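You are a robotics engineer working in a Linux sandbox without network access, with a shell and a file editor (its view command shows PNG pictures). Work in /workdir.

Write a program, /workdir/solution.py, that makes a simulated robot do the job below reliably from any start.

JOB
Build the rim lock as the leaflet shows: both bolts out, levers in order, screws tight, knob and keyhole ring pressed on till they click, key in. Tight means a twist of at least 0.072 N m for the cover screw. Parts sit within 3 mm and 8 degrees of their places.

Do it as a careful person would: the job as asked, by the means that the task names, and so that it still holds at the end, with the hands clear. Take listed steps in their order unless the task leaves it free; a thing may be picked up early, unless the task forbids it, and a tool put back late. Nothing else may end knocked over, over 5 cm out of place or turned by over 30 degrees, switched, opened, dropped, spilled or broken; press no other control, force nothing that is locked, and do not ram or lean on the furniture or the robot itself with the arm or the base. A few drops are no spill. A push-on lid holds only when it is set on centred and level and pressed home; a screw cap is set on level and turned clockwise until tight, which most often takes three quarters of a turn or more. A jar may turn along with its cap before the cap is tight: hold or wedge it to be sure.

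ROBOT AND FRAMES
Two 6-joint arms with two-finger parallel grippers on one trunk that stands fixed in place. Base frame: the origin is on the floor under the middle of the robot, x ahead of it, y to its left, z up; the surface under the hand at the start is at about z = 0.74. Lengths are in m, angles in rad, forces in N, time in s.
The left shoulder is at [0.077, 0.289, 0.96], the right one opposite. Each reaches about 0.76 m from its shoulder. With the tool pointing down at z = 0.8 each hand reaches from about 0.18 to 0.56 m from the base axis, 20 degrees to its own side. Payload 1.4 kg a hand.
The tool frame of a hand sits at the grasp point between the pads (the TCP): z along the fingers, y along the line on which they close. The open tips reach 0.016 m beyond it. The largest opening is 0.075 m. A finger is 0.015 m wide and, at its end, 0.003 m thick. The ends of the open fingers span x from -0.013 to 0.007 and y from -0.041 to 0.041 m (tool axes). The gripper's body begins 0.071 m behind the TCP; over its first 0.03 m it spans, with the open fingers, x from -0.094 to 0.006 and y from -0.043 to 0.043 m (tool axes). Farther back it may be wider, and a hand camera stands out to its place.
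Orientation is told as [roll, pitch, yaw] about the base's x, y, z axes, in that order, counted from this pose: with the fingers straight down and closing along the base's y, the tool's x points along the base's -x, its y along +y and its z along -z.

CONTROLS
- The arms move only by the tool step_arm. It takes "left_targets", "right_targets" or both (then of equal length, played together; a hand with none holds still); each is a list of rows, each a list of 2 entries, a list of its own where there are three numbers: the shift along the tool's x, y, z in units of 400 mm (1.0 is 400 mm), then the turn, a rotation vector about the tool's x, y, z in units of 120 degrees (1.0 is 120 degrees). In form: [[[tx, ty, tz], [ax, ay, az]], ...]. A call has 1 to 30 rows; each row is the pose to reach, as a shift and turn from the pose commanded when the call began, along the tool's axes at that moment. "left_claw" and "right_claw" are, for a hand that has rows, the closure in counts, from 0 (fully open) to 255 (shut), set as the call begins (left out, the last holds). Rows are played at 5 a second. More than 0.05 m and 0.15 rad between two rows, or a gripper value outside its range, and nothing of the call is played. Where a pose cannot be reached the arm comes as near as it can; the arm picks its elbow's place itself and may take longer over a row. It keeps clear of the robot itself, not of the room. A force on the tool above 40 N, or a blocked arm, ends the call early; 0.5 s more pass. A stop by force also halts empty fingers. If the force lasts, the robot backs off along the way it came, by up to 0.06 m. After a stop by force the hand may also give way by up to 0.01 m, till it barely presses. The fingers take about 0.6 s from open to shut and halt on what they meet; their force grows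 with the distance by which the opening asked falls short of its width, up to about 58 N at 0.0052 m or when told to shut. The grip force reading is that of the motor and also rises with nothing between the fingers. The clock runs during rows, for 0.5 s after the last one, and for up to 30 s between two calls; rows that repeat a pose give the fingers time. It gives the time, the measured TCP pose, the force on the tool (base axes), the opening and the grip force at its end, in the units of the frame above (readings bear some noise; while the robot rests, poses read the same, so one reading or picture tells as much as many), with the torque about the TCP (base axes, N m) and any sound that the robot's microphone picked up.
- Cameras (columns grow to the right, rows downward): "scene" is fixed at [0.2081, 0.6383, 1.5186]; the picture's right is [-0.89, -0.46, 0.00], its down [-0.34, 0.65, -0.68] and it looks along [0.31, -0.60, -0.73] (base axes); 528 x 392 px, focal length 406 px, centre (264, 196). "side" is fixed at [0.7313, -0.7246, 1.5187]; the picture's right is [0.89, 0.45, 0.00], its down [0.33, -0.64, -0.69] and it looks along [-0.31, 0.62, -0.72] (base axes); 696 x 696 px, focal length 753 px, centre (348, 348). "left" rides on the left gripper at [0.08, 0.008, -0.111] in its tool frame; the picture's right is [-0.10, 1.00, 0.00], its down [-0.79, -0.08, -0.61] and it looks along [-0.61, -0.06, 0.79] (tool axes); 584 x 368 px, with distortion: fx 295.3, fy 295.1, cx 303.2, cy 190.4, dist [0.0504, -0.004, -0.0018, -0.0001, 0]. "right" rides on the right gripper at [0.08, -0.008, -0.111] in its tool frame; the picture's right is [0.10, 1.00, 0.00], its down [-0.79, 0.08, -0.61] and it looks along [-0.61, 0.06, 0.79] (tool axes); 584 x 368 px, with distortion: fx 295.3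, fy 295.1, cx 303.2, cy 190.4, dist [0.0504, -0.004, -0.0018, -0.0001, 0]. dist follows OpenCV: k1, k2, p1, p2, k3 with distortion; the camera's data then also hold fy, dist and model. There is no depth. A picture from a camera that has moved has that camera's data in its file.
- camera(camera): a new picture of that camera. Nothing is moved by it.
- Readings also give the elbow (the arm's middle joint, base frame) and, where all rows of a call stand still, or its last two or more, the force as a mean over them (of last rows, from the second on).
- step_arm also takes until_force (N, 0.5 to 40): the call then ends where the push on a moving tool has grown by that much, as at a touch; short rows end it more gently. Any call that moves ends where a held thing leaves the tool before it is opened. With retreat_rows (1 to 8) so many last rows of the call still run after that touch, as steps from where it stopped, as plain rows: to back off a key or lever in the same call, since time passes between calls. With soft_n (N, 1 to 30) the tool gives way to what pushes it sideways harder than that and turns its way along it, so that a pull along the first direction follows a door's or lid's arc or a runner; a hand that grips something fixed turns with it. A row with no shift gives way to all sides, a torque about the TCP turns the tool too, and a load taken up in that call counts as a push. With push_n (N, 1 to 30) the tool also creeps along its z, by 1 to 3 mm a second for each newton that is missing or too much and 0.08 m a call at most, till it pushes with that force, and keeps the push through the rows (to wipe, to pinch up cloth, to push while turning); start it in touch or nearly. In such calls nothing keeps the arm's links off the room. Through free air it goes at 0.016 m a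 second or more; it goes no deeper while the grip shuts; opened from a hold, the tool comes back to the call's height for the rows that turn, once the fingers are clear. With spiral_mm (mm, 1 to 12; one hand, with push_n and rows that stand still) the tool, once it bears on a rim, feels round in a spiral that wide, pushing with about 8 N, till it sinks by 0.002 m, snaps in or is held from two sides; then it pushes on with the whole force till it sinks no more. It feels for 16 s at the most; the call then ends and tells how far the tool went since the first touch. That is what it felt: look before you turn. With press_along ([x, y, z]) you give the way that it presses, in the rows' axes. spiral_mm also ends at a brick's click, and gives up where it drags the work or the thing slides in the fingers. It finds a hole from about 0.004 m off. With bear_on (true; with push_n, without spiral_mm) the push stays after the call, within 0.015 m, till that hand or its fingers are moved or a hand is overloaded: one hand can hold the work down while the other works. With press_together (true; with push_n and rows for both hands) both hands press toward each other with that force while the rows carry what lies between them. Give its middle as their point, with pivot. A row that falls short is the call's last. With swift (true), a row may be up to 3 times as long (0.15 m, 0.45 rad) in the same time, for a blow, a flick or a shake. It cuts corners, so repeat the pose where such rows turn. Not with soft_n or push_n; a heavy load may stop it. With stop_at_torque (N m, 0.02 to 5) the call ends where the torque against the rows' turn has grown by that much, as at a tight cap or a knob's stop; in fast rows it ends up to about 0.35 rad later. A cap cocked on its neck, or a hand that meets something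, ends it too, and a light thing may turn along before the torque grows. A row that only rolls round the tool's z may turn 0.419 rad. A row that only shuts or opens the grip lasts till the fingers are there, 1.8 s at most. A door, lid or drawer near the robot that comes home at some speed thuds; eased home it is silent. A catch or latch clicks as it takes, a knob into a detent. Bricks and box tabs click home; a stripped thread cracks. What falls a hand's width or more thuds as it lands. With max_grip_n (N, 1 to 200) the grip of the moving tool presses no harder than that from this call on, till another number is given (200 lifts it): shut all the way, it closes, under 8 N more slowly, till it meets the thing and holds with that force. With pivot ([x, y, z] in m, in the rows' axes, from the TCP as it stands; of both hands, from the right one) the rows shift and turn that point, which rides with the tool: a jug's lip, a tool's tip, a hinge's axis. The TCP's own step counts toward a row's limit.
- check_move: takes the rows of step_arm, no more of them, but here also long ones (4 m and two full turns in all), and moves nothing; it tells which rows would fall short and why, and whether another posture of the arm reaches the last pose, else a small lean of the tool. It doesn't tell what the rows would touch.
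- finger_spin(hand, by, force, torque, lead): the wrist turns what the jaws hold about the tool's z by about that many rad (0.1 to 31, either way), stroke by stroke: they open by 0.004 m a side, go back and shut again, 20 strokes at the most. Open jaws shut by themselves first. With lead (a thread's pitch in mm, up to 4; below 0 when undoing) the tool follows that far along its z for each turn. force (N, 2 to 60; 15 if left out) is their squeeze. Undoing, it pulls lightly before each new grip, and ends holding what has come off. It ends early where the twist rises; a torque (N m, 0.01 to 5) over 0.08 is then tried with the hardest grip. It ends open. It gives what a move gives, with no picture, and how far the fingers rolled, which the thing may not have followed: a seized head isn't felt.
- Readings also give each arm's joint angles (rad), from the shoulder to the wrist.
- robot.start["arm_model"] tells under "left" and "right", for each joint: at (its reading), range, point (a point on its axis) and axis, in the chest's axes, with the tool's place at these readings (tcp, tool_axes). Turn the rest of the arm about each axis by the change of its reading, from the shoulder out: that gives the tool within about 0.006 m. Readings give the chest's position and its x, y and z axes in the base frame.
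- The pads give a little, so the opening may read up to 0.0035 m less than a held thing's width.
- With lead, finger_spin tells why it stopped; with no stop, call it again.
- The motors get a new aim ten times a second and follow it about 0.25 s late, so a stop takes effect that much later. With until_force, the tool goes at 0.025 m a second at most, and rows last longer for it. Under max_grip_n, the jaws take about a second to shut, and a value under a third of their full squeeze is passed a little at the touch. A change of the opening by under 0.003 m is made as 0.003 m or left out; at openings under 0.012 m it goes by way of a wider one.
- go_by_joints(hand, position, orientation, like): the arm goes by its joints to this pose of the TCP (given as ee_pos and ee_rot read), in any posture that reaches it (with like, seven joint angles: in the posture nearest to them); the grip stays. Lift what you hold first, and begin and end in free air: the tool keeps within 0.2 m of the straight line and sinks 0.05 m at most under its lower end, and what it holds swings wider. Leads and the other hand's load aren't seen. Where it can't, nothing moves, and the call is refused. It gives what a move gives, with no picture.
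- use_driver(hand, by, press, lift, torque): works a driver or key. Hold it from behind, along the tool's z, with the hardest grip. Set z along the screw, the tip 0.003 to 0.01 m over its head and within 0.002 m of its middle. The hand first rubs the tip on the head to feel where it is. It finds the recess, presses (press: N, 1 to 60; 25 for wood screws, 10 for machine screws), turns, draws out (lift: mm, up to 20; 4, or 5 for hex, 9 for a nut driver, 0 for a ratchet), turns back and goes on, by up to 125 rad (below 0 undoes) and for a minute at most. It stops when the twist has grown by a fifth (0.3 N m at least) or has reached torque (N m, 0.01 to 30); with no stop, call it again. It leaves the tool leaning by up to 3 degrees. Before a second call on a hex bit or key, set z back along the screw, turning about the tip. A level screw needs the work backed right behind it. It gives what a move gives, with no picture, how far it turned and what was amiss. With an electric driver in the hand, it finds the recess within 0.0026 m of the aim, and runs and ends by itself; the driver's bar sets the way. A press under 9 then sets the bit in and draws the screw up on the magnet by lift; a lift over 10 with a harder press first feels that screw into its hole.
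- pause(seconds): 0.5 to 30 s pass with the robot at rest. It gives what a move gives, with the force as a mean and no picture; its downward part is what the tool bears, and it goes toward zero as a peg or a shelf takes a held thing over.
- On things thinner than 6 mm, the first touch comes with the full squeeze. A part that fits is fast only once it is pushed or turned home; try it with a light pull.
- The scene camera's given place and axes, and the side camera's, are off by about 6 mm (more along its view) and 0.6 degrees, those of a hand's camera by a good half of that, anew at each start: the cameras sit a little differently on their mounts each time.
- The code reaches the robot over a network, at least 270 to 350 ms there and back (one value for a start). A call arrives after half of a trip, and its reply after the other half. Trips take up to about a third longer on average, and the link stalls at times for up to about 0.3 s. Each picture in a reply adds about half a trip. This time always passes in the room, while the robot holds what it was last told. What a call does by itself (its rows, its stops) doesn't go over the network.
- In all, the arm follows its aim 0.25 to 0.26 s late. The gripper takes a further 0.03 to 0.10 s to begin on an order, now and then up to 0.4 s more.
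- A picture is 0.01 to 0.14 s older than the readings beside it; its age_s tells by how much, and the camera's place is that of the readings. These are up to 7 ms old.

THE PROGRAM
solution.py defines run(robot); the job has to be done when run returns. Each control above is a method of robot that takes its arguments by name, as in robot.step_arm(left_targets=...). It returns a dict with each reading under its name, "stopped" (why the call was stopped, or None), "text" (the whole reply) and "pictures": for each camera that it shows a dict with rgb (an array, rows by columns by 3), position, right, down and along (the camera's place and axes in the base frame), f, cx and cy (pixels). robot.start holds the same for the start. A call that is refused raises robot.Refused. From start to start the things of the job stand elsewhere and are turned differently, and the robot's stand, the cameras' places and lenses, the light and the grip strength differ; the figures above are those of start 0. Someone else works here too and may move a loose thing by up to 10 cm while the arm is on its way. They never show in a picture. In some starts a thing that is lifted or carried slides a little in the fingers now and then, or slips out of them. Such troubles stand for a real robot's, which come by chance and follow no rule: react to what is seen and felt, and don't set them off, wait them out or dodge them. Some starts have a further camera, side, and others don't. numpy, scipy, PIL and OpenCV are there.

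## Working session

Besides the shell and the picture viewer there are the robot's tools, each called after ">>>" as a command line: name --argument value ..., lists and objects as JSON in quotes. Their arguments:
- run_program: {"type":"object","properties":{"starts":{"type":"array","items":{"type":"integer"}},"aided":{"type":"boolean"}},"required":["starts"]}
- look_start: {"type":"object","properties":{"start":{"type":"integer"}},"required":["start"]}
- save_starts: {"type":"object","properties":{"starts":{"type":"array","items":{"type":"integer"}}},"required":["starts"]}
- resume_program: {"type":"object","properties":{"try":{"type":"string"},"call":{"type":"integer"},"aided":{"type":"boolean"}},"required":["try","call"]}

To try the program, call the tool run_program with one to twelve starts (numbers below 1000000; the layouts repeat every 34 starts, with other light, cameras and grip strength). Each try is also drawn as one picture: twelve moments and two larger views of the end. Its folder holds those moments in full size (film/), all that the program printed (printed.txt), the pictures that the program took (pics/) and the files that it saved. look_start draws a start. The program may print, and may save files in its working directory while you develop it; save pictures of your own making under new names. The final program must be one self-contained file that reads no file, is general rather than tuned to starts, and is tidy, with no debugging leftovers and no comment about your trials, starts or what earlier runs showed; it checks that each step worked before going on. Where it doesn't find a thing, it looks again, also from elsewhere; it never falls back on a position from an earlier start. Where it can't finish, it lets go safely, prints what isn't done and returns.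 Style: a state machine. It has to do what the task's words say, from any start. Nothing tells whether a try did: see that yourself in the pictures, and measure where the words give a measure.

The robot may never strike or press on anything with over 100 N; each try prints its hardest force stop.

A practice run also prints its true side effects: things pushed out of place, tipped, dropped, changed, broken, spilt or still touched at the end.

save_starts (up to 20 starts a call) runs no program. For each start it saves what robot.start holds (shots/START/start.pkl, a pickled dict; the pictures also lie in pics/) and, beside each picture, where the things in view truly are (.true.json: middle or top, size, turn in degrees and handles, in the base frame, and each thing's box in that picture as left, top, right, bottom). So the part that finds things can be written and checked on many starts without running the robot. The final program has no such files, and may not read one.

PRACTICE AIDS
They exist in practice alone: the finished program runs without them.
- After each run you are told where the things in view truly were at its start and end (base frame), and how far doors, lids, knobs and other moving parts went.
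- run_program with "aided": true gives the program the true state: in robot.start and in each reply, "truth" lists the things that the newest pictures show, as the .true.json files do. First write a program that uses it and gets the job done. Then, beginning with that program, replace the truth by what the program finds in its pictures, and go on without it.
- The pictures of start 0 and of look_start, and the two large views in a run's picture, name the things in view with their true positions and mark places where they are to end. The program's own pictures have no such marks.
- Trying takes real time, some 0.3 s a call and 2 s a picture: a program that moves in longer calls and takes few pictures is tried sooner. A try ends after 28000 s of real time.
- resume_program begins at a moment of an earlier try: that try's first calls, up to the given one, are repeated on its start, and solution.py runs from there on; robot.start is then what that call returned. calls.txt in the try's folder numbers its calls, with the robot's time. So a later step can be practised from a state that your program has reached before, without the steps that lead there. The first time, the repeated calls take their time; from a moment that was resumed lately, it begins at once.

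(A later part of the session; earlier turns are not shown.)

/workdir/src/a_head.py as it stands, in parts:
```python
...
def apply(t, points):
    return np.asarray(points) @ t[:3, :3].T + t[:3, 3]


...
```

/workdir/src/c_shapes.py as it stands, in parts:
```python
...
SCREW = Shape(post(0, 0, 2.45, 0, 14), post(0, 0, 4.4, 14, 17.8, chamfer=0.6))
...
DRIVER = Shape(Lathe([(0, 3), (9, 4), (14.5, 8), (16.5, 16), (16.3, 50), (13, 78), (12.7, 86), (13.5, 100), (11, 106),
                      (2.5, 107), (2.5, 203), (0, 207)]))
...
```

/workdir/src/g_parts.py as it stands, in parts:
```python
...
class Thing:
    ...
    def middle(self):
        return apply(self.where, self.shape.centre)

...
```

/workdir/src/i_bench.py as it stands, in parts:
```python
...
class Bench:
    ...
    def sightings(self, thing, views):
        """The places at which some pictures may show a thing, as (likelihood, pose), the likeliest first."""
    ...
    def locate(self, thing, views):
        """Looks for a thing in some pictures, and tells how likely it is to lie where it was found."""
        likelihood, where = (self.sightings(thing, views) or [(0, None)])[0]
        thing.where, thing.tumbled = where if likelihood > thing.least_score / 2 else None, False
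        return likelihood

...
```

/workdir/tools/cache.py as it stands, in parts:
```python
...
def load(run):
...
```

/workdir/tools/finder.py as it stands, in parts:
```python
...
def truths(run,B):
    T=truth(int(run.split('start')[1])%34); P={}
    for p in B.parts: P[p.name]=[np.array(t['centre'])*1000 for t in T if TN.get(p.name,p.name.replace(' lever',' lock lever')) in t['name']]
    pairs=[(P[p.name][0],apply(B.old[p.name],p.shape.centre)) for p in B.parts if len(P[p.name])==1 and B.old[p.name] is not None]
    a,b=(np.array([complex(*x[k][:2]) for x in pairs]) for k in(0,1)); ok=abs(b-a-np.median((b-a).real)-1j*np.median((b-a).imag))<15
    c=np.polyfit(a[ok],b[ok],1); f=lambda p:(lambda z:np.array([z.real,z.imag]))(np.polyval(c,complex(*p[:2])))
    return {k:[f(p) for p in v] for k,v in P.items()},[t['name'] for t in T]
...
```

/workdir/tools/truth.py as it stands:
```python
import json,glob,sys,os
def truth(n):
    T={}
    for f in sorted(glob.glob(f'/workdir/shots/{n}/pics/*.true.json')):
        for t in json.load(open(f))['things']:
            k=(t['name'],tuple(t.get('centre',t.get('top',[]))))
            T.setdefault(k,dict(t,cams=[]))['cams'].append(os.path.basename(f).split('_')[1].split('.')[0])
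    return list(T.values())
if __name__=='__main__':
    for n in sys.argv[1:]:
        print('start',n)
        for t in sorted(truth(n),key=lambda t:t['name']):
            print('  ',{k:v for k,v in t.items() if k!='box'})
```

```bash
cd /workdir && cat src/d_view.py src/c_shapes.py src/h_calib.py; cat tools/surveyed.py tools/cands.py tools/cache.py
```

```text
# ---------------------------------------------------------------- pictures and edge fitting

def sample(image, uv):
    """Bilinear samples of an image at an array of pixel positions."""
    count = uv[..., 0].size
    grid = np.zeros((count // 1024 + 1, 1024, 2), np.float32)
    grid.reshape(-1, 2)[:count] = uv.reshape(-1, 2)
    values = cv2.remap(image, grid, None, cv2.INTER_LINEAR, borderMode=cv2.BORDER_REPLICATE)
    return values.reshape(-1, *image.shape[2:])[:count].reshape(uv.shape[:-1] + image.shape[2:])


def colour_balance(rgb):
    """Gains that undo a camera's colour cast, judged by the greenest part of a picture, which is the table."""
    pixels = cv2.blur(rgb, (5, 5)).reshape(-1, 3) + 8.0
    green = pixels[:, 1] / pixels[:, 0]
    table = np.median(pixels[green > np.percentile(green, 75)], axis=0)
    return np.float32(TABLE_COLOUR * table[1] / table)


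class View:
    """One picture of a hand camera, with the camera's pose and the hand's own shapes in its frame."""
    COLOURS = np.array([[0.3, 0.55, 0.15], [0.6, -0.6, 0.0], [0.4, 0.4, -0.8]], np.float32)

    def __init__(self, picture, camera=None):
        self.picture, self.rgb = picture, picture["rgb"]
        self.focal = np.array([picture["f"], picture["fy"]])
        self.middle = np.array([picture["cx"], picture["cy"]]) - 0.5
        self.distortion = np.array(picture["dist"])
        self.camera, self.balance = camera, 1.0
        self.hand = []
        self.materials = None
        self.scene = {}

    @property
    def eye(self):
        return self.camera[:3, 3]

    def project(self, points):
        """Pixel positions; points out of sight land far outside the picture."""
        local = (points - self.eye) @ self.camera[:3, :3]
        xy = local[..., :2] / np.maximum(local[..., 2:], 1e-3)
        xy = np.clip(xy, -2, 2)
        x, y = xy[..., 0], xy[..., 1]
        k1, k2, p1, p2 = self.distortion[:4]
        r = x * x + y * y
        skew = np.stack([2 * p1 * x * y + p2 * (r + 2 * x * x), p1 * (r + 2 * y * y) + 2 * p2 * x * y], -1)
        return (xy * (1 + k1 * r + k2 * r * r)[..., None] + skew) * self.focal + self.middle

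    def ground(self, height):
        """The point of a level plane that each pixel shows."""
        uv = np.dstack(np.meshgrid(*map(np.arange, self.rgb.shape[1::-1])))
        xy = cv2.undistortPoints(((uv - self.middle) / self.focal).reshape(-1, 1, 2), np.eye(3), self.distortion)
        rays = np.dstack([xy.reshape(uv.shape), np.ones(uv.shape[:2])]) @ self.camera[:3, :3].T
        return self.eye + rays * (height - self.eye[2]) / np.minimum(rays[..., 2:], -0.05)

    def keep(self, things):
        """Makes it a picture to compare later ones with, by noting where the things now are."""
        self.scene = {thing: thing.where for thing in things}
        return self

    def shows(self, uv, margin=3):
        return ((uv > margin) & (uv < np.array(self.rgb.shape[1::-1]) - 1 - margin)).all(-1)

    def tints(self, blur):
        """Log of brightness, of green over red and of blue over green at each pixel."""
        rgb = (cv2.GaussianBlur(np.float32(self.rgb), (0, 0), blur) + 8) * self.balance
        r, g, b = np.moveaxis(np.log(np.minimum(rgb, 255 * np.min(self.balance))), -1, 0)
        return np.dstack([(r + g + b) / 3, g - r, b - g])

    def slopes(self, cue, coarse):
        """Gradients as a tensor per pixel, scaled so that the picture's grain is about 1.

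        The cue "shade" takes brightness and colour, "tint" only the table's green, which
        passes over the highlights on steel.
        """
        if coarse:
            tensor = self.slopes(cue, False)
            return cv2.GaussianBlur(tensor / (1 + (tensor[..., :1] + tensor[..., 2:]) / 30), (0, 0), 1.0)
        if cue == "shade":
            image = cv2.GaussianBlur(self.rgb.astype(np.float32), (0, 0), 0.7) @ self.COLOURS.T
            least = 0.004 * cv2.GaussianBlur(image[..., 0], (0, 0), 4)[..., None] + 0.1
        else:
            image, least = self.tints(0.9)[..., 1:] * np.float32([1, 0]), 0.002
        gx, gy = (cv2.Scharr(image, cv2.CV_32F, *d) / 32 for d in ((1, 0), (0, 1)))
        scale = np.hypot(1.5 * np.median(np.abs(gx[:150:2, ::2]), axis=(0, 1)), least).astype(np.float32) * 1.7
        gx, gy = gx / scale, gy / scale
        return np.dstack([np.einsum("ijk,ijk->ij", a, b) for a, b in ((gx, gx), (gx, gy), (gy, gy))])

    def contrast(self, uv, normals, cue, coarse=False):
        """Strength of the edge that runs across each normal, less that of one along it."""
        xx, xy, yy = np.moveaxis(sample(self.slopes(cue, coarse), uv), -1, 0)
        u, v = np.moveaxis(normals.astype(np.float32), -1, 0)
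        across = np.maximum(xx * (u * u) + xy * (2 * u * v) + yy * (v * v), 0)
        return np.maximum(np.sqrt(across) - np.sqrt(np.maximum(xx + yy - across, 0)), 0)

    def hand_shapes(self):
        return [(shape, self.camera @ where) for shape, where in self.hand]

    def sees(self, points, things=()):
        """Tells which points lie in the picture, hidden neither by the hand nor by the things."""
        seen = self.shows(self.project(points))
        for shape, where in [*self.hand_shapes(), *things]:
            back = inv(where)
            seen[seen] = ~shape.hides(apply(back, points[seen]), apply(back, self.eye))
        return seen

    def visible_edges(self, shape, where, others=(), most=10000):
        """Points and tangents, in the shape's frame, of its edges that this picture shows."""
        rows = shape.edges(apply(inv(where), self.eye))
        rows = rows[::len(rows) // most + 1]
        probes = apply(where, rows[:, :3] + 0.5 * rows[:, 6:])
        rows = rows[self.sees(probes, [(shape, where), *others]) & (probes[:, 2] > TABLE - 3)]
        return rows[:, :3], rows[:, 3:6]

    def outline(self, points, tangents):
        """Pixel positions, unit normals and lengths in pixels of edge pieces."""
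        uv = self.project(points)
        along = self.project(points + tangents) - uv
        return uv, unit(along[..., ::-1] * (1, -1)), np.linalg.norm(along, axis=-1)

    def edge_offsets(self, uv, normals, spread, cue):
        """How far along each normal the picture's nearest edge lies, and how far to trust it."""
        steps = np.arange(-np.ceil(2.5 * spread + 1), np.ceil(2.5 * spread + 1) + 0.1, 0.5)
        across = normals[:, None]
        line, along = uv[:, None] + across * steps[:, None], across[..., ::-1] * (1, -1)
        profile = sum(self.contrast(line + s * along, across, cue) for s in (-1, 0, 1)) / 3
        before, here, after = profile[:, :-4], profile[:, 2:-2], profile[:, 4:]
        peak = (here >= profile[:, 1:-3]) & (here > profile[:, 3:-1]) & (here > np.maximum(before, after))
        offsets = steps[2:-2] + 0.5 * (after - before) / np.maximum(2 * here - before - after, 1e-6)
        votes = peak * np.sqrt(here) * here ** 2 / (here ** 2 + 6) * np.exp(-0.5 * (offsets / spread) ** 2)
        return (votes * np.where(peak, offsets, 0)).sum(1) / (votes.sum(1) + 1e-9), votes.sum(1) / (votes.sum(1) + 0.7)



# ---------------------------------------------------------------- the things on the bench
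# The case's frame has its origin on the table, x toward the bolts and y toward the keyhole.

PIVOT, HUB, KEYHOLE, RING_SEAT = (-18, 12), (-44, -18), (8, 33), (8, 37)
SCREW_HOLES, DOWELS = ((-60, 30), (58, 43)), ((-26, 46), (-66, -46))
LATCH_LINE, FLOOR, RIM, LID = -38, 12, 31, 34
WIDEST = 75.0
LEAFLET_FOOT, LEAFLET_SLOPE, LEAFLET_TOP = 560, 0.55, 270    # it leans back, and stands no nearer than that
# Sections through a finger, in the tool's frame: z, x from, x to, y from, y to.
FINGER = np.array([(16, -5.2, 5.7, 0, 2.7), (-11.4, -29.6, 6.1, 0, 7.3), (-50, -63.5, 6.8, 3, 22.8),
                   (-65, -63.5, 8, 3, 24)])


def case_shape():
    wall = (arc(73, 54, 2, 0, 90) + arc(-73, 54, 2, 90, 180) + arc(-73, -54, 2, 180, 270) + arc(73, -54, 2, 270, 360)
            + [(75, -48.9), (71, -48.9), (71, -52), (-71, -52), (-71, 52), (71, 52), (71, 24.9), (75, 24.9)])
    solids = [Prism(rect(-100, 100, -75, 75, 5), 0, 8), box(-89, -77, -20, 20, 8, 16),
              Prism(rect(-75, 75, -56, 56, 2), 8, FLOOR), Prism(wall, FLOOR, RIM), box(71, 75, -27.1, -0.9, FLOOR, RIM),
              post(*PIVOT, 2.7, FLOOR, 30.5, chamfer=0.6), post(-35.6, -48, 2, FLOOR, 26),
              post(*KEYHOLE, 6, FLOOR, 17, bore=3.9), post(*HUB, 12, FLOOR, 16, bore=10)]
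    solids += [post(*xy, 5.9, FLOOR, RIM, bore=2.7) for xy in SCREW_HOLES]
    solids += [post(*xy, 2.4, FLOOR, 35.2, chamfer=0.6) for xy in DOWELS]
    for s in (1, -1):
        solids += [box(x, x + 24, *sorted((s * 57.4, s * 70.2)), 8, 16) for x in (-64, 40)]
        solids += [box(26, 50, *sorted((LATCH_LINE + s * 6.8, LATCH_LINE + s * 10)), FLOOR, 19.5),
                   box(20, 26, *sorted((LATCH_LINE + s * 5.4, LATCH_LINE + s * 10)), FLOOR, 27)]
    return Shape(*solids)


def cover_shape():
    keyhole = arc(*KEYHOLE, 3.95, 127, 413) + [(10.4, 45.6), (5.6, 45.6)]
    holes = [arc(*xy, 3.1) for xy in SCREW_HOLES + DOWELS] + [keyhole, arc(*HUB, 6.25)]
    return Shape(Prism(rect(-75, 75, -56, 56, 2), 0, 3, holes), post(*HUB, 11.9, 3, 14.5, bore=6.25),
                 Prism(arc(*RING_SEAT, 11.9), 3, 7.2, [keyhole]))


def lever_shape():
    outline = (arc(0, 0, 9.5, 98, 262) + [(32.5, -14)] + arc(61, -11, 3, 270, 360) + arc(61, 11, 3, 0, 90)
               + [(33.5, 14), (30, 10.2), (26.5, 9.2), (23, 10.2), (20.3, 12.3)])
    return Shape(Prism(outline, 0, 3, [arc(0, 0, 3.35), rect(34.3, 41.8, -5.6, 5.6), rect(48.3, 56, -5.6, 5.6)]))


def key_shape():
    a = np.linspace(0, 2 * np.pi, 76)
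    return Shape(post(0, 0, 2.8, 0, 62.5), box(-1.5, 1.5, 0, 11, 5.7, 17.7),
                 Wire(np.c_[12.35 * np.sin(a), 0 * a, 73.5 - 10.2 * np.cos(a)], 1.95))


def knob_shape():
    a = np.radians(np.linspace(-90, 90, 25))
    return Shape(post(0, 0, 11.2, 0, 30), Lathe(np.c_[24.4 * np.cos(a), 32.3 + 16 * np.sin(a)]))


def finger_shape(side):
    """One finger with its pad at y = 0."""
    corners = [[(x, side * y, z) for x in (x0, x1) for y in (y0, y1)] for z, x0, x1, y0, y1 in FINGER]
    return Shape(*[Hull(a + b) for a, b in zip(corners, corners[1:])])


def open_jaws(sign):
    """The outline of the open fingers and of the rails behind them, as the hand's own camera sees it."""
    finger = np.array([(-52.82, 39.7, -38), (-17.71, 37.5, 2.04), (-5.02, 37.5, 16.05), (5.71, 37.5, 16.05),
                       (5.71, 40.17, 16.05), (6.08, 44.77, -11.34), (6.56, 55.82, -39)])
    return Sketch(finger, finger * (1, -1, 1), [(8.21, sign * y, -64.24) for y in (4, 28)],
                  [(0.86, sign * y, -70.49) for y in (-6, -20)])


CASE, COVER, LEVER, KEY, KNOB = case_shape(), cover_shape(), lever_shape(), key_shape(), knob_shape()
RACK = Shape(box(-18, 72, -145, 145, 0, 6), box(14.8, 19.2, -140, 140, 6, 14), box(55, 59.5, -140, 140, 6, 14))
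STAND = Shape(box(-60, 20, -22, 22, 0, 18), box(20, 100.5, -22, 22, 0, 11))
DEADBOLT = Shape(Prism(rect(-9.5, 70.5, -10, 10), 0, 3, [arc(0, 0, 3.6, 90, 270) + arc(13.5, 0, 3.6, -90, 90)]),
                 box(70.5, 106.6, -12, 12, 0, 16), box(49.8, 53.8, -2, 2, 3, 19))
LATCH = Shape(box(0, 5.2, -5, 5, 0, 15.5), box(5.2, 110.5, -5, 5, 0, 3.5),
              Prism([(110.5, -10), (132.4, -10), (144.5, 6), (144.5, 10), (110.5, 10)], 0, 16))
FOLLOWER = Shape(post(0, 0, 8.9, 0, 18, bore=7), Prism(arc(0, 0, 8), 0, 18, [rect(-4.5, 4.5, -4.5, 4.5)]),
                 box(8, 31, -3.5, 3.5, 7, 12))
SPRING = Shape(post(0, 0, 5.6, -13.5, 13.5, bore=3.9))
SCREW = Shape(post(0, 0, 2.45, 0, 14), post(0, 0, 4.4, 14, 17.8, chamfer=0.6))
SPINDLE = Shape(box(-4, 4, -4, 4, 0, 34), post(0, 0, 3.85, 34, 54, chamfer=1))
ROSE = Shape(Lathe([(12.45, 0), (23, 0), (23, 2.2), (20.9, 4.9), (17, 7.2), (12.45, 7.6)]))
RING = Shape(post(0, 0, 16, 0, 9, bore=12.7))
RING.creases[:, 6:] = np.tile(np.sign(RING.creases[:, 2:3] - 4.5) * Z, 2)    # its walls mirror the dark cover
DRIVER = Shape(Lathe([(0, 3), (9, 4), (14.5, 8), (16.5, 16), (16.3, 50), (13, 78), (12.7, 86), (13.5, 100), (11, 106),
                      (2.5, 107), (2.5, 203), (0, 207)]))
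FINGERS = {side: finger_shape(side) for side in (1, -1)}
PALM = Shape(box(-94, 9, -46, 46, -100, -50))


# ---------------------------------------------------------------- calibration against the things on the bench

class Sighting:
    """A thing's pose relative to the camera, as one picture has it."""
    UNMODELLED = sigmas(0.4, 0.4)

    def __init__(self, match, thing, found):
        self.view, self.thing, self.score = match.views[0], thing, match.score(found)
        self.seen = inv(self.view.camera) @ found
        by_size = np.r_[(apply(found, thing.shape.centre) - self.view.eye) * 0.5 / thing.shape.radius, 0, 0, 0]
        self.weight = np.linalg.inv(2 * match.covariance + np.diag(self.UNMODELLED ** 2) + np.outer(by_size, by_size))

    def miss(self, errors):
        camera = self.view.arm.camera(self.view.reading, errors)
        return twist_between(self.thing.where, camera @ self.seen, self.thing.shape.centre)


def first_sighting(case, view):
    """Sights the case from a camera whose own pose is known only roughly."""
    fits = []
    for _, place in likely_places(case, pose(), [view], [], 1):
        middle = apply(place, CASE.centre)
        along, distance = unit(middle - view.eye), np.linalg.norm(middle - view.eye)
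        across = unit(np.cross(along, view.camera[:3, 1]))
        frame = pose(middle, np.c_[across, np.cross(along, across), along])
        for flip in (0, 180):
            match = Match([view], CASE)
            found = match.search(place @ flat(0, 0, 0, flip), frame, steps(10, 2), steps(10, 2),
                                 steps(0.081, 0.02) * distance, steps(4, 4), steps(4, 4), steps(4, 2))
            found = match.refine(match.refine(found, frame, sigmas(15, 4)), frame, sigmas(15, 4))
            fits.append(Sighting(match, case, found))
    fits.sort(key=lambda fit: -fit.score)
    return fits[0] if fits and fits[0].score > max(0.28, 1.12 * fits[1].score) else None


def next_sighting(thing, view, others):
    """Sights a thing whose place is known to some millimetres."""
    if view.sees(apply(thing.where, thing.shape.some(40)), others).mean() < 0.5:
        return None
    match, frame = Match([view], thing.shape, others, thing.cue), pose(apply(thing.where, thing.shape.centre))
    found = match.search(thing.where, frame, steps(7, 1), steps(7, 1), steps(4, 2), [0], [0], steps(1, 1))
    sighting = Sighting(match, thing, match.refine(found, frame, sigmas(6, 1.5)))
    return sighting if sighting.score > 0.33 else None


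def adjust(arms, sightings):
    """Sets the arms' errors and the things' poses so that all sightings agree."""
    things = list(dict.fromkeys(s.thing for s in sightings))
    doubts = [Arm.ERROR_DOUBT] * len(arms) + [thing.looseness * (10, 10, 1, 1, 1, 1) for thing in things]
    doubt = np.concatenate(doubts)
    slots = dict(zip([*arms, *things], np.split(np.arange(len(doubt)), np.cumsum([len(d) for d in doubts]))))
    state = np.concatenate([*[arm.errors for arm in arms], np.zeros(6 * len(things))])
    for thing in things:
        thing.where = thing.at_rest(thing.where)
    for tolerance in (1e4, 100, 20, 8, 8):
        normal, pull = np.diag(doubt ** -2.0), -state / doubt ** 2
        for s in sightings:
            errors, rows = s.view.arm.errors, np.zeros((6, len(doubt)))
            miss = s.miss(errors)
            rows[:, slots[s.thing]] = -np.eye(6)
            for slot, step in zip(slots[s.view.arm], np.diag(Arm.ERROR_DOUBT / 100)):
                rows[:, slot] = (s.miss(errors + step) - miss) / step.sum()
            weight = s.weight / (1 + miss @ s.weight @ miss / tolerance)
            normal += rows.T @ weight @ rows
            pull -= rows.T @ weight @ miss
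        step = np.linalg.solve(normal, pull)
        state += step
        for arm in arms:
            arm.errors = state[slots[arm]].copy()
        for thing in things:
            thing.where = nudged(thing.where, step[slots[thing]], apply(thing.where, thing.shape.centre))


def varied_vantages(arm, spot, count):
    """Poses that look at a spot from postures as unlike one another as can be, in a short round."""
    tools, slants = map(np.concatenate, zip(*[arm.vantages(spot, [d]) for d in (230, 290, 360, 430)]))
    tools = tools[slants <= max(45, np.median(slants))]
    joints = arm.rough_joints(tools) * (2, 1.5, 1.5, 1, 1.5, 0.6)
    chosen = [np.argmin(arm.effort(tools))]
    while len(chosen) < count:
        chosen.append(np.linalg.norm(joints[:, None] - joints[chosen], axis=2).min(1).argmax())
    return tools[sorted(chosen, key=lambda k: joints[k, 5])]
"""surveyed.py RUN…: what the survey found, against the truth"""
import sys; sys.path.insert(0,'/workdir/tools')
from snap import *
from truth import truth
import glob,os
TN={'deadbolt':'brass deadbolt','latch':'bevelled brass bolt','follower':'brass follower','spring':'latch spring','cover':'black lock cover','first screw':'cover screw','second screw':'cover screw','spindle':'square spindle','rose':'brass knob rose','keyhole ring':'keyhole','knob':'white china knob','key':'long bit key'}
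for run in sys.argv[1:]:
    run=os.path.basename(run)
    calls=sorted(int(os.path.basename(f)[:-4]) for f in glob.glob(f'/workdir/runs/{run}/snap/*.pkl'))
    job=load_snap(run,calls[1]); B=job.bench
    T=truth(int(run.split('start')[1])%34); P={}
    for p in B.parts: P[p.name]=[np.array(t['centre'])*1000 for t in T if TN.get(p.name,p.name.replace(' lever',' lock lever')) in t['name']]
    pairs=[(P[p.name][0],p.middle) for p in B.parts if len(P[p.name])==1 and p.where is not None]
    a,b=(np.array([complex(*x[k][:2]) for x in pairs]) for k in(0,1)); ok=abs(b-a-np.median((b-a).real)-1j*np.median((b-a).imag))<15
    c=np.polyfit(a[ok],b[ok],1); f=lambda p:(lambda z:np.array([z.real,z.imag]))(np.polyval(c,complex(*p[:2])))
    print(run,calls[1],'driver',B.driver.where is not None and B.driver.middle[:2].round(),' '.join('%s:%s'%(p.name.replace(' lever','').replace(' ','_'),'None' if p.where is None else '?%s'%p.middle[:2].round() if not P[p.name] else round(min(np.linalg.norm(p.middle[:2]-f(q)) for q in P[p.name]))) for p in B.parts))
"""cands.py RUN [names]: the finder's candidates in a run's survey views (all of them), against the truth"""
import sys; sys.path.insert(0,'/workdir/tools')
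from finder import *
run=sys.argv[1]; B=load(run); P,N=truths(run,B)
for name in sys.argv[2:]:
    p=B.named[name]; old=p.where; p.where=None
    if 'screw' in name: B.named['first screw'].where=B.named['second screw'].where=None
    for tag,views in (('wide',B.bench_views),('all',B.views)):
        S=B.sightings(p,views)
        print(name,tag,'chosen',old is not None and apply(old,p.shape.centre)[:2].round(),'true',np.round(P[name]),[(round(l,2),*apply(w,p.shape.centre)[:2].round()) for l,w in S])
    p.where=old
"""calibrated survey views of a run, for working on the finder offline"""
import sys; sys.path.insert(0,'/workdir/tools')
from resurvey import *
def snaps(run): return sorted(int(os.path.basename(f)[:-4]) for f in glob.glob(f'/workdir/runs/{run}/snap/*.pkl'))
def load(run):
    for c in snaps(run):
        d=pickle.load(open(f'/workdir/runs/{run}/snap/{c}.pkl','rb'))
        if d['clutter']: break
    r=R(); r.start=d['start']=pickle.load(open(f'/workdir/runs/{run}/snap/0.pkl','rb'))['start']
    for s in('left','right'): r.start['pictures'][s]['rgb']=cv2.imread(f'/workdir/runs/{run}/pics/000_{s}.png')[:,:,::-1].copy()
    B=Job(r).bench
    nominal={a.side:a.mount.copy() for a in B.arms}; A={a.side:a for a in B.arms}
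    for a,v in zip(B.arms,d['arms']): a.mount,a.errors=v['mount'],v['errors']
    last=min(r['vid'] for r in d['refs']['lock_views']); bench=[r['vid'] for r in d['refs']['bench_views']]
    calls={f:c for c,f in __import__('picfile')._map(run).items()}
    for p in pictures(run):
        p['call']=calls[p['file']]
        if p['call']>=last: break
        a=A[p['side']]; p['rgb']=cv2.imread(p['file'])[:,:,::-1].copy()
        rd=camera_pose(p)@inv(nominal[a.side]); q=a.linkage.joints(rd)[0]; a.play_taken=np.clip(a.play_taken+a.swing-q,-a.PLAY,a.PLAY); a.swing=q
        v=View(p); v.arm,v.reading,v.shapes,v.vid=a,nudged(rd,np.r_[0,0,0,Z*a.play_taken],a.linkage.base),hand_shapes(75),p['call']; a.place(v); B.views.append(v)
    B.bench_views=[v for v in B.views if v.vid in bench]; B.old={k:t['where'] for k,t in d['things'].items()}
    for t in B.things: t.where=B.old.get(t.name)
    return B
RUNS=['035_start18','035_start21','035_start23','035_start28','035_start30','036_start102','036_start104','036_start105','036_start109','036_start110','036_start113']
if __name__=='__main__':
    for run in RUNS: B=load(run); print(run,len(B.views),len(B.bench_views),[k for k,w in B.old.items() if w is None])
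```

```bash
cd /workdir && export OMP_NUM_THREADS=1 && cat tools/steel.py; cat tools/finder.py | head -40; ls runs | grep -E "^04[0-4]"
```

```text
"""features of the steel parts' candidates"""
from finder import *
out=[]
for run in sys.argv[2:]:
    try: B=load(run)
    except Exception as e: print(run,'ERR',repr(e)); continue
    P,N=truths(run,B)
    for name in ('key','spring','first screw'):
        p=B.named[name]; keep={t:t.where for t in B.things}
        for n in ('key','spring','first screw','second screw')[('key','spring','first screw').index(name):]: B.named[n].where=None
        known=B.others(p); rest=p.rests[0]; middle=pose(apply(rest,p.shape.centre)*(1,1,0))
        for tag,views in (('wide',B.bench_views),('all',B.views)):
            chart=Chart(views,TABLE+apply(rest,p.shape.centre)[2],known,'steel','table')
            for suit,place in likely_places(p,rest,views,known,7):
                chosen=best_views(views,p.shape,place@rest,known,3)
                if not chosen: continue
                s,found=max((fit_lying(p,place@middle@flat(0,0,0,flip)@inv(middle)@rest,chosen,known) for flip in (0,180)),key=lambda f:f[0])
                c=apply(found,p.shape.centre); i,j=np.rint((place[:2,3]-chart.low)/2).astype(int)
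                inner,outer=next(stencils(p.shape,rest,[heading(place[:3,0])])); h=len(inner)//2
                L=np.pad(chart.looks,((0,0),(h,h),(h,h)))[:,i:i+2*h+1,j:j+2*h+1]
                each=[]
                for cue in ('tint','shade'):
                    r=[]
                    for v in chosen:
                        m=Match([v],p.shape,known,cue); w=m.refine(found,pose(c),sigmas((1.5,1.5,0.5),(0.3,0.3,3))); r.append(m.score(w))
                    each.append(r)
                out.append(dict(run=run,name=name,tag=tag,at=c[:2].round(),err=min(np.linalg.norm(c[:2]-q) for q in P[name]) if P[name] else -1,suit=suit,inside=(L[0]*inner).sum(),around=(L[1]*outer).sum(),joint=s,tint=each[0],shade=each[1],dist=[np.linalg.norm(v.eye-c) for v in chosen],overlap=(gaps(apply(found,p.shape.some(100)),known)<0.5).mean()))
        for t,w in keep.items(): t.where=w
    pickle.dump(out,open(sys.argv[1],'wb')); print(run,flush=True)
"""finder.py RUN…: candidates for the small parts, against the truth"""
import sys; sys.path.insert(0,'/workdir/tools')
from cache import *
TN={'deadbolt':'brass deadbolt','latch':'bevelled brass bolt','follower':'brass follower','spring':'latch spring','cover':'black lock cover','first screw':'cover screw','second screw':'cover screw','spindle':'square spindle','rose':'brass knob rose','keyhole ring':'keyhole','knob':'white china knob','key':'long bit key'}
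def truths(run,B):
    T=truth(int(run.split('start')[1])%34); P={}
    for p in B.parts: P[p.name]=[np.array(t['centre'])*1000 for t in T if TN.get(p.name,p.name.replace(' lever',' lock lever')) in t['name']]
    pairs=[(P[p.name][0],apply(B.old[p.name],p.shape.centre)) for p in B.parts if len(P[p.name])==1 and B.old[p.name] is not None]
    a,b=(np.array([complex(*x[k][:2]) for x in pairs]) for k in(0,1)); ok=abs(b-a-np.median((b-a).real)-1j*np.median((b-a).imag))<15
    c=np.polyfit(a[ok],b[ok],1); f=lambda p:(lambda z:np.array([z.real,z.imag]))(np.polyval(c,complex(*p[:2])))
    return {k:[f(p) for p in v] for k,v in P.items()},[t['name'] for t in T]
if __name__=='__main__':
    for run in RUNS:
        B=load(run); P,N=truths(run,B)
        print(run,{k:('?' if not P[k] else None if B.old[k] is None else round(min(np.linalg.norm(B.named[k].middle[:2]-p) for p in P[k]))) for k in P if 'lever' not in k}, set(N)-set(TN.values())-{n for n in N if 'lever' in n})
040_start114
040_start115
040_start116
040_start117
040_start118
040_start119
040_start120
040_start121
040_start122
040_start123
044_start119
044_start120
044_start123
044_start125
044_start126
044_start127
044_start128
044_start130
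044_start131
044_start132
```

```bash
cd /workdir && export OMP_NUM_THREADS=1 && cat > tools/cands2.py <<'E'
"""cands2.py RUN…: rank of the true place among the finder's candidates (wide views / all views)"""
import sys; sys.path.insert(0,'/workdir/tools')
from finder import *
for run in sys.argv[1:]:
    try: B=load(run)
    except Exception as e: print(run,'ERR',repr(e)); continue
    P,N=truths(run,B); out=[]
    d=B.driver.where; B.driver.where=None; l=B.locate(B.driver,B.views)
    out.append('driver %.2f %s'%(l,None if B.driver.where is None else B.driver.middle[:2].round()))
    names=('key','spring','first screw','second screw'); keep={n:B.named[n].where for n in names}
    for n in names: B.named[n].where=None
    for n in names:
        p=B.named[n]; s=[]
        for views in (B.bench_views,B.views):
            S=B.sightings(p,views)
            s.append(' '.join('%.2f%s'%(l,'*' if P[n] and min(np.linalg.norm(apply(w,p.shape.centre)[:2]-q) for q in P[n])<9 else '') for l,w in S[:4]))
        B.locate(p,B.views)
        out.append('%s%s [%s | %s]'%(n,'' if P[n] else '(no truth)',*s))
    print(run,'\n   '.join(out),flush=True)
E
(timeout 560 python3 tools/cands2.py 044_start126 044_start120 044_start125 044_start119 035_start21 > /tmp/c1.txt 2>&1 &
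timeout 560 python3 tools/cands2.py 044_start130 044_start132 044_start131 044_start123 035_start18 > /tmp/c2.txt 2>&1; wait); cat /tmp/c1.txt /tmp/c2.txt
```

```text
044_start126 driver 0.51 [ 427. -469.]
   key [0.40* 0.10 0.09 | 0.38* 0.07 0.06 0.04]
   spring [0.15* 0.09 0.04 0.03 | 0.22* 0.07 0.03 0.02]
   first screw [0.22* 0.16* 0.06 0.04 | 0.23* 0.14* 0.09 0.06]
   second screw [0.16* 0.06 0.04 0.03 | 0.14* 0.09 0.06 0.04]
044_start120 driver 0.25 [ 536. -616.]
   key [0.51* 0.09 0.09 0.07 | 0.42* 0.08 0.07 0.07]
   spring [0.17* 0.07 0.04 0.03 | 0.23* 0.07 0.02 0.01]
   first screw [0.16* 0.11* 0.04 0.04 | 0.15* 0.11* 0.03 0.03]
   second screw [0.11* 0.04 0.04 0.01 | 0.11* 0.03 0.03 0.02]
044_start125 driver 0.51 [ 666. -424.]
   key [ | 0.19* 0.02]
   spring [0.15* 0.06 0.05 0.04 | 0.21* 0.03 0.02 0.01]
   first screw [0.23* 0.21* 0.08 0.04 | 0.20* 0.16* 0.05 0.04]
   second screw [0.21* 0.08 0.04 0.03 | 0.16* 0.05 0.04 0.03]
044_start119 driver 0.41 [ 420. -570.]
   key [0.38* 0.10 0.06 0.06 | 0.31* 0.10 0.08 0.08]
   spring [0.21* 0.05 0.04 0.03 | 0.26* 0.08 0.06 0.06]
   first screw [0.22* 0.19* 0.05 0.04 | 0.19* 0.19* 0.07 0.05]
   second screw [0.19* 0.05 0.04 0.03 | 0.19* 0.07 0.05 0.04]
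035_start21 driver 0.21 None
   key [0.45* 0.09 0.09 0.06 | 0.45* 0.09 0.06 0.06]
   spring [0.23* 0.08 0.03 0.03 | 0.21* 0.03 0.03 0.03]
   first screw [0.19 0.14* 0.06 0.04 | 0.19 0.16* 0.04 0.04]
   second screw [0.14* 0.06 0.04 0.04 | 0.16* 0.04 0.04 0.03]
044_start130 driver 0.49 [ 544. -517.]
   key [0.43* 0.08 0.06 0.05 | 0.32* 0.08 0.08 0.04]
   spring [0.20* 0.09 0.06 0.04 | 0.25* 0.05 0.02 0.02]
   first screw [0.26* 0.09 0.09* 0.04 | 0.22* 0.10* 0.04 0.03]
   second screw [0.09 0.09* 0.04 0.03 | 0.10* 0.04 0.03 0.03]
044_start132 driver 0.57 [ 564. -474.]
   key [0.36* 0.10 0.08 0.07 | 0.29* 0.08 0.06 0.06]
   spring [0.25* 0.06 0.05 0.03 | 0.38* 0.07 0.06 0.04]
   first screw [0.19* 0.18* 0.07 0.05 | 0.20* 0.18* 0.06 0.06]
   second screw [0.18* 0.07 0.05 0.04 | 0.18* 0.06 0.06 0.04]
044_start131 driver 0.54 [ 547. -335.]
   key [0.38* 0.13 0.08 0.07 | 0.37* 0.10 0.07 0.06]
   spring [0.24* 0.09 0.07 0.06 | 0.21* 0.05 0.03 0.03]
   first screw [0.27* 0.24* 0.07 0.04 | 0.24* 0.24* 0.07 0.06]
   second screw [0.24* 0.07 0.04 0.04 | 0.24* 0.07 0.06 0.04]
044_start123 ERR ValueError('min() iterable argument is empty')
035_start18 driver 0.45 [ 533. -616.]
   key [0.34* 0.08 0.07 0.06 | 0.43* 0.11 0.09 0.08]
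   spring [0.23* 0.06 0.05 0.04 | 0.25* 0.05 0.04 0.03]
   first screw [0.24* 0.07 0.06 0.05 | 0.19* 0.09* 0.07 0.04]
   second screw [0.07 0.06 0.05 0.03 | 0.09* 0.07 0.04 0.03]
```

```bash
cd /workdir && export OMP_NUM_THREADS=1 && cat > /tmp/t.py <<'E'
import sys; sys.path.insert(0,'/workdir/tools')
from finder import *
run='035_start21'; B=load(run); P,N=truths(run,B); print(P['first screw'],N)
B.driver.where=None
print([(round(l,2),apply(w,DRIVER.centre).round()) for l,w in B.sightings(B.driver,B.views)])
for n in ('first screw','second screw'): B.named[n].where=None
print([(round(l,2),apply(w,SCREW.centre).round()) for l,w in B.sightings(B.named['first screw'],B.views)])
E
timeout 300 python3 /tmp/t.py; python3 tools/truth.py 21 | grep -i -E "screw|driver"; cat tools/plans.py
```

```text
[array([327.51,  49.47])] ['brass deadbolt', 'red lock lever', 'yellow lock lever', 'green lock lever', 'blue lock lever', 'white lock lever', 'bevelled brass bolt', 'latch spring', 'brass follower', 'black lock cover', 'square spindle', 'brass knob rose', 'long bit key', 'cover screw', 'white china knob', 'brass keyhole ring']
[(np.float64(0.21), array([787., 382., 754.])), (np.float64(0.18), array([173., 253., 754.])), (np.float64(0.11), array([183., 372., 754.]))]
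[(np.float64(0.19), array([493., 261., 744.])), (np.float64(0.16), array([329.,  50., 744.])), (np.float64(0.04), array([694., 306., 744.])), (np.float64(0.04), array([491., 322., 743.])), (np.float64(0.03), array([ 370., -475.,  744.])), (np.float64(0.02), array([ 373., -516.,  744.]))]
   {'name': 'cover screw', 'centre': [0.323, 0.051, 0.744], 'size': [0.009, 0.009, 0.018], 'yaw': 133.0, 'tilt': 79, 'foot_top_z': [0.737, 0.75], 'cams': ['left', 'right', 'scene', 'side']}
import sys; sys.path.insert(0,'/workdir/tools')
from snap import *
for n in map(int,sys.argv[1:]):
    B=layout(n); out=[]; t0=time.time()
    for p in B.parts:
        if p.where is not None:
            try:
                pl=Planner(B,p).best()
                if not np.isfinite(pl.cost): raise Setback()
                kind='D%s'%pl.drag[:2].round() if pl.drag is not None else 'H' if pl.taker else 'R' if pl.stop is not None else ''
                out.append('%s:%s%s%.0f'%(p.name[:3],pl.arm.side[0],kind,pl.cost))
            except Setback as e: out.append(p.name[:3]+':XXX'); why(B,p)
        p.where=B.case.where@p.home
    print(n,' '.join(out),'%.0fs'%(time.time()-t0),flush=True)
```

```bash
cd /workdir && export OMP_NUM_THREADS=1 && (timeout 570 python3 tools/plans.py $(seq 0 16) > /tmp/p1.txt 2>&1 & timeout 570 python3 tools/plans.py $(seq 17 33) > /tmp/p2.txt 2>&1; wait); cat /tmp/p1.txt /tmp/p2.txt
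```

```text
0 dea:r2 red:r2 yel:r1 gre:l4 blu:r2 whi:r1 lat:r3 fol:r1 spr:r1 cov:r1 fir:lR7 sec:rR7 spi:l3 ros:l5 kno:l3 key:lH7 6s
1 dea:l2 red:l3 yel:r2 gre:lR9 blu:l3 whi:r2 lat:r5 fol:r1 spr:r2 cov:r1 fir:rR9 sec:lR8 spi:l2 ros:r2 kno:l3 key:lH7 6s
2 dea:rR4 red:l2 yel:r1 gre:l4 blu:l2 whi:r2 lat:r2 fol:r1 spr:r2 cov:r1 fir:l3 sec:lR8 spi:l2 ros:l4 kno:l2 key:lH7 6s
3 dea:r1 red:r2 yel:r1 gre:l4 blu:r2 whi:r1 lat:r3 fol:r1 spr:r1 cov:r1 fir:lR7 sec:l3 spi:r2 ros:r2 kno:l3 key:rH9 5s
4 dea:r4 red:l1 yel:r1 gre:l2 blu:l1 whi:r1 lat:l3 fol:r2 spr:r2 cov:r2 fir:l4 sec:r3 spi:l1 ros:l3 kno:l1 key:lH7 5s
5 dea:r1 red:l3 yel:r1 gre:lR9 blu:l2 whi:r2 lat:r3 fol:r1 spr:r2 cov:r3 fir:lR7 sec:lR7 spi:l2 ros:l5 kno:l3 key:rH10 6s
6 dea:r1 red:l4 yel:r1 gre:lR9 blu:r2 whi:r1 lat:r2 fol:r1 spr:r1 cov:r2 fir:lR8 sec:lR13 spi:r2 ros:lR6 kno:r2 key:rH8 6s
7 dea:l2 red:r2 yel:r1 gre:l4 blu:r2 whi:r1 lat:r3 fol:r1 spr:r1 cov:r2 fir:r3 sec:l4 spi:l2 ros:l4 kno:l3 key:rH9 4s
8 dea:l1 red:l1 yel:l1 gre:lR9 blu:l1 whi:l1 lat:r5 fol:r1 spr:l2 cov:r3 fir:l3 sec:l3 spi:l1 ros:l2 kno:l2 key:lH7 5s
9 dea:r4 red:l2 yel:r2 gre:lR9 blu:l3 whi:r2 lat:r3 fol:r1 cov:r1 fir:rR9 sec:l3 spi:l2 ros:r2 key:r1 kno:l3 key:lH7 5s
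10 dea:l2 red:l2 yel:r2 gre:lR9 blu:l3 whi:r2 lat:r2 fol:r4 spr:r3 cov:r2 fir:l4 sec:lR10 spi:l2 ros:l4 kno:l2 key:lH7 5s
11 dea:r1 red:l3 yel:r1 gre:lR9 blu:r3 whi:r2 lat:r3 fol:r1 spr:r1 cov:r1 fir:lR8 sec:r3 spi:r2 ros:l5 kno:r1 key:rH10 6s
12 dea:r1 red:r4 yel:r1 gre:rR10 blu:r2 whi:r1 lat:r3 fol:r1 spr:r2 cov:r1 fir:r3 sec:l4 spi:lR5 ros:r3 kno:lR4 key:lH7 5s
13 dea:l1 red:l3 yel:l2 gre:lR10 blu:l2 whi:l2 lat:rR6 fol:r2 spr:l2 cov:r4 fir:lR8 sec:l4 spi:l1 ros:l2 kno:l2 key:lH8 6s
14 dea:lR4 red:l1 yel:l1 gre:l2 blu:l1 whi:l1 lat:r3 fol:r3 spr:r2 cov:r1 fir:lR8 sec:l3 spi:l1 ros:l3 kno:l1 key:rH8 6s
15 dea:r1 red:l1 yel:r1 gre:l3 blu:l2 whi:r2 lat:r3 fol:r1 spr:r1 cov:r1 fir:lR7 sec:rR8 spi:l2 ros:l3 kno:l2 key:lH7 6s
16 dea:l2 red:l1 yel:l1 gre:l3 blu:l1 whi:l1 lat:l3 fol:r1 spr:l2 cov:r1 fir:lR8 sec:l3 spi:l1 ros:l3 kno:l1 key:lH7 6s
17 dea:lR5 red:r2 yel:r1 gre:l3 blu:r1 whi:r1 lat:r2 fol:r1 spr:r5 cov:r1 fir:lR7 sec:l4 spi:r2 ros:l4 kno:r1 key:lH7 6s
18 dea:r1 red:r2 yel:r1 gre:rR8 blu:r2 whi:r1 lat:r3 fol:r1 spr:rD[25.  0.]2 cov:r1 fir:r3 sec:lR13 spi:r4 ros:r5 kno:lR4 key:lH8 7s
19 dea:r1 red:r1 yel:r1 gre:r2 blu:r1 whi:r1 lat:r3 fol:r1 spr:r1 cov:r1 fir:r3 sec:l4 spi:r2 ros:r2 kno:l4 key:lH7 4s
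20 dea:r2 red:l1 yel:l1 gre:l1 blu:l1 whi:l1 lat:lR6 fol:r3 spr:l2 cov:r1 fir:lR7 sec:l3 spi:l1 ros:l4 kno:l1 key:lH11 6s
  knob [749.  62. 764.] right own 9024 reach 0 0 table 0 leaflet 0 free 0 home 816 best leeway -57.3
  knob [749.  62. 764.] left own 9024 reach 114 114 table 12 leaflet 0 free 0 home 144 best leeway 14.8
21 dea:r1 red:r1 yel:r1 gre:r2 blu:r1 whi:r1 lat:r3 fol:r0 spr:r1 cov:r2 fir:lR7 spi:r2 ros:r4 key:r0 kno:XXX key:lH8 7s
22 dea:l1 red:l3 yel:l2 gre:lR10 blu:l2 whi:l2 lat:r3 fol:r1 spr:r2 cov:r1 fir:l3 sec:l3 spi:l2 ros:l3 kno:l3 key:lH7 4s
23 dea:r2 red:l4 yel:r2 gre:l4 blu:r3 whi:r2 lat:r4 fol:r1 spr:r2 cov:r1 fir:lR8 sec:lR9 spi:l3 ros:lD[-48.  27.]5 kno:l3 key:lH7 6s
24 dea:r1 red:r1 yel:r1 gre:l2 blu:r1 whi:r1 lat:r2 fol:r1 spr:r1 cov:r2 fir:l4 sec:lR7 spi:l1 ros:r2 kno:l1 key:lH8 6s
25 dea:l1 red:l1 yel:l1 gre:l3 blu:l1 whi:l1 lat:l4 fol:r1 spr:r2 cov:r1 fir:l4 sec:lR8 spi:l1 ros:l3 kno:l1 key:lH7 6s
26 dea:rR5 red:r2 yel:r1 gre:lR9 blu:r2 whi:r1 lat:r3 fol:r1 spr:r1 cov:r1 fir:lR8 sec:lR7 spi:r4 ros:r2 kno:r2 key:lH7 7s
27 dea:r2 red:l2 yel:r1 gre:l3 blu:l2 whi:r2 lat:r5 fol:r1 spr:r2 cov:r4 fir:lR9 sec:r3 spi:l2 ros:l4 kno:l3 key:lH7 5s
28 dea:l2 red:lR9 yel:r2 gre:lR10 blu:l3 whi:r3 lat:r3 fol:r1 spr:r4 cov:r2 fir:rR13 sec:lR7 spi:l3 ros:lD[-90.   0.]6 kno:l3 key:lH7 6s
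29 dea:r2 red:l3 yel:l3 gre:lR9 blu:l3 whi:l3 lat:r5 fol:l3 spr:r1 cov:r4 fir:lR9 sec:l3 spi:l3 ros:l5 kno:r1 key:lH8 6s
30 dea:r1 red:l4 yel:r2 gre:lR10 blu:l3 whi:r2 lat:r5 fol:r1 spr:r2 cov:r1 fir:lR8 sec:l3 spi:l3 ros:lD[-55.   0.]4 kno:l3 key:lH7 6s
31 dea:l2 red:l1 yel:l1 gre:l2 blu:l1 whi:l1 lat:r2 fol:r1 spr:l1 cov:r3 fir:lR7 sec:l3 spi:l1 ros:l2 kno:l1 key:lH10 5s
32 dea:l1 red:l1 yel:l1 gre:l1 blu:l1 whi:l1 lat:lR5 fol:r1 cov:r1 fir:l3 sec:lR7 spi:l1 ros:l2 key:r1 kno:l1 key:rH7 7s
33 dea:lR5 red:l2 yel:r1 gre:l4 blu:l2 whi:r2 lat:r2 fol:r1 spr:r2 cov:r1 fir:r3 sec:r3 spi:l2 ros:l3 kno:l2 key:lH7 5s
```

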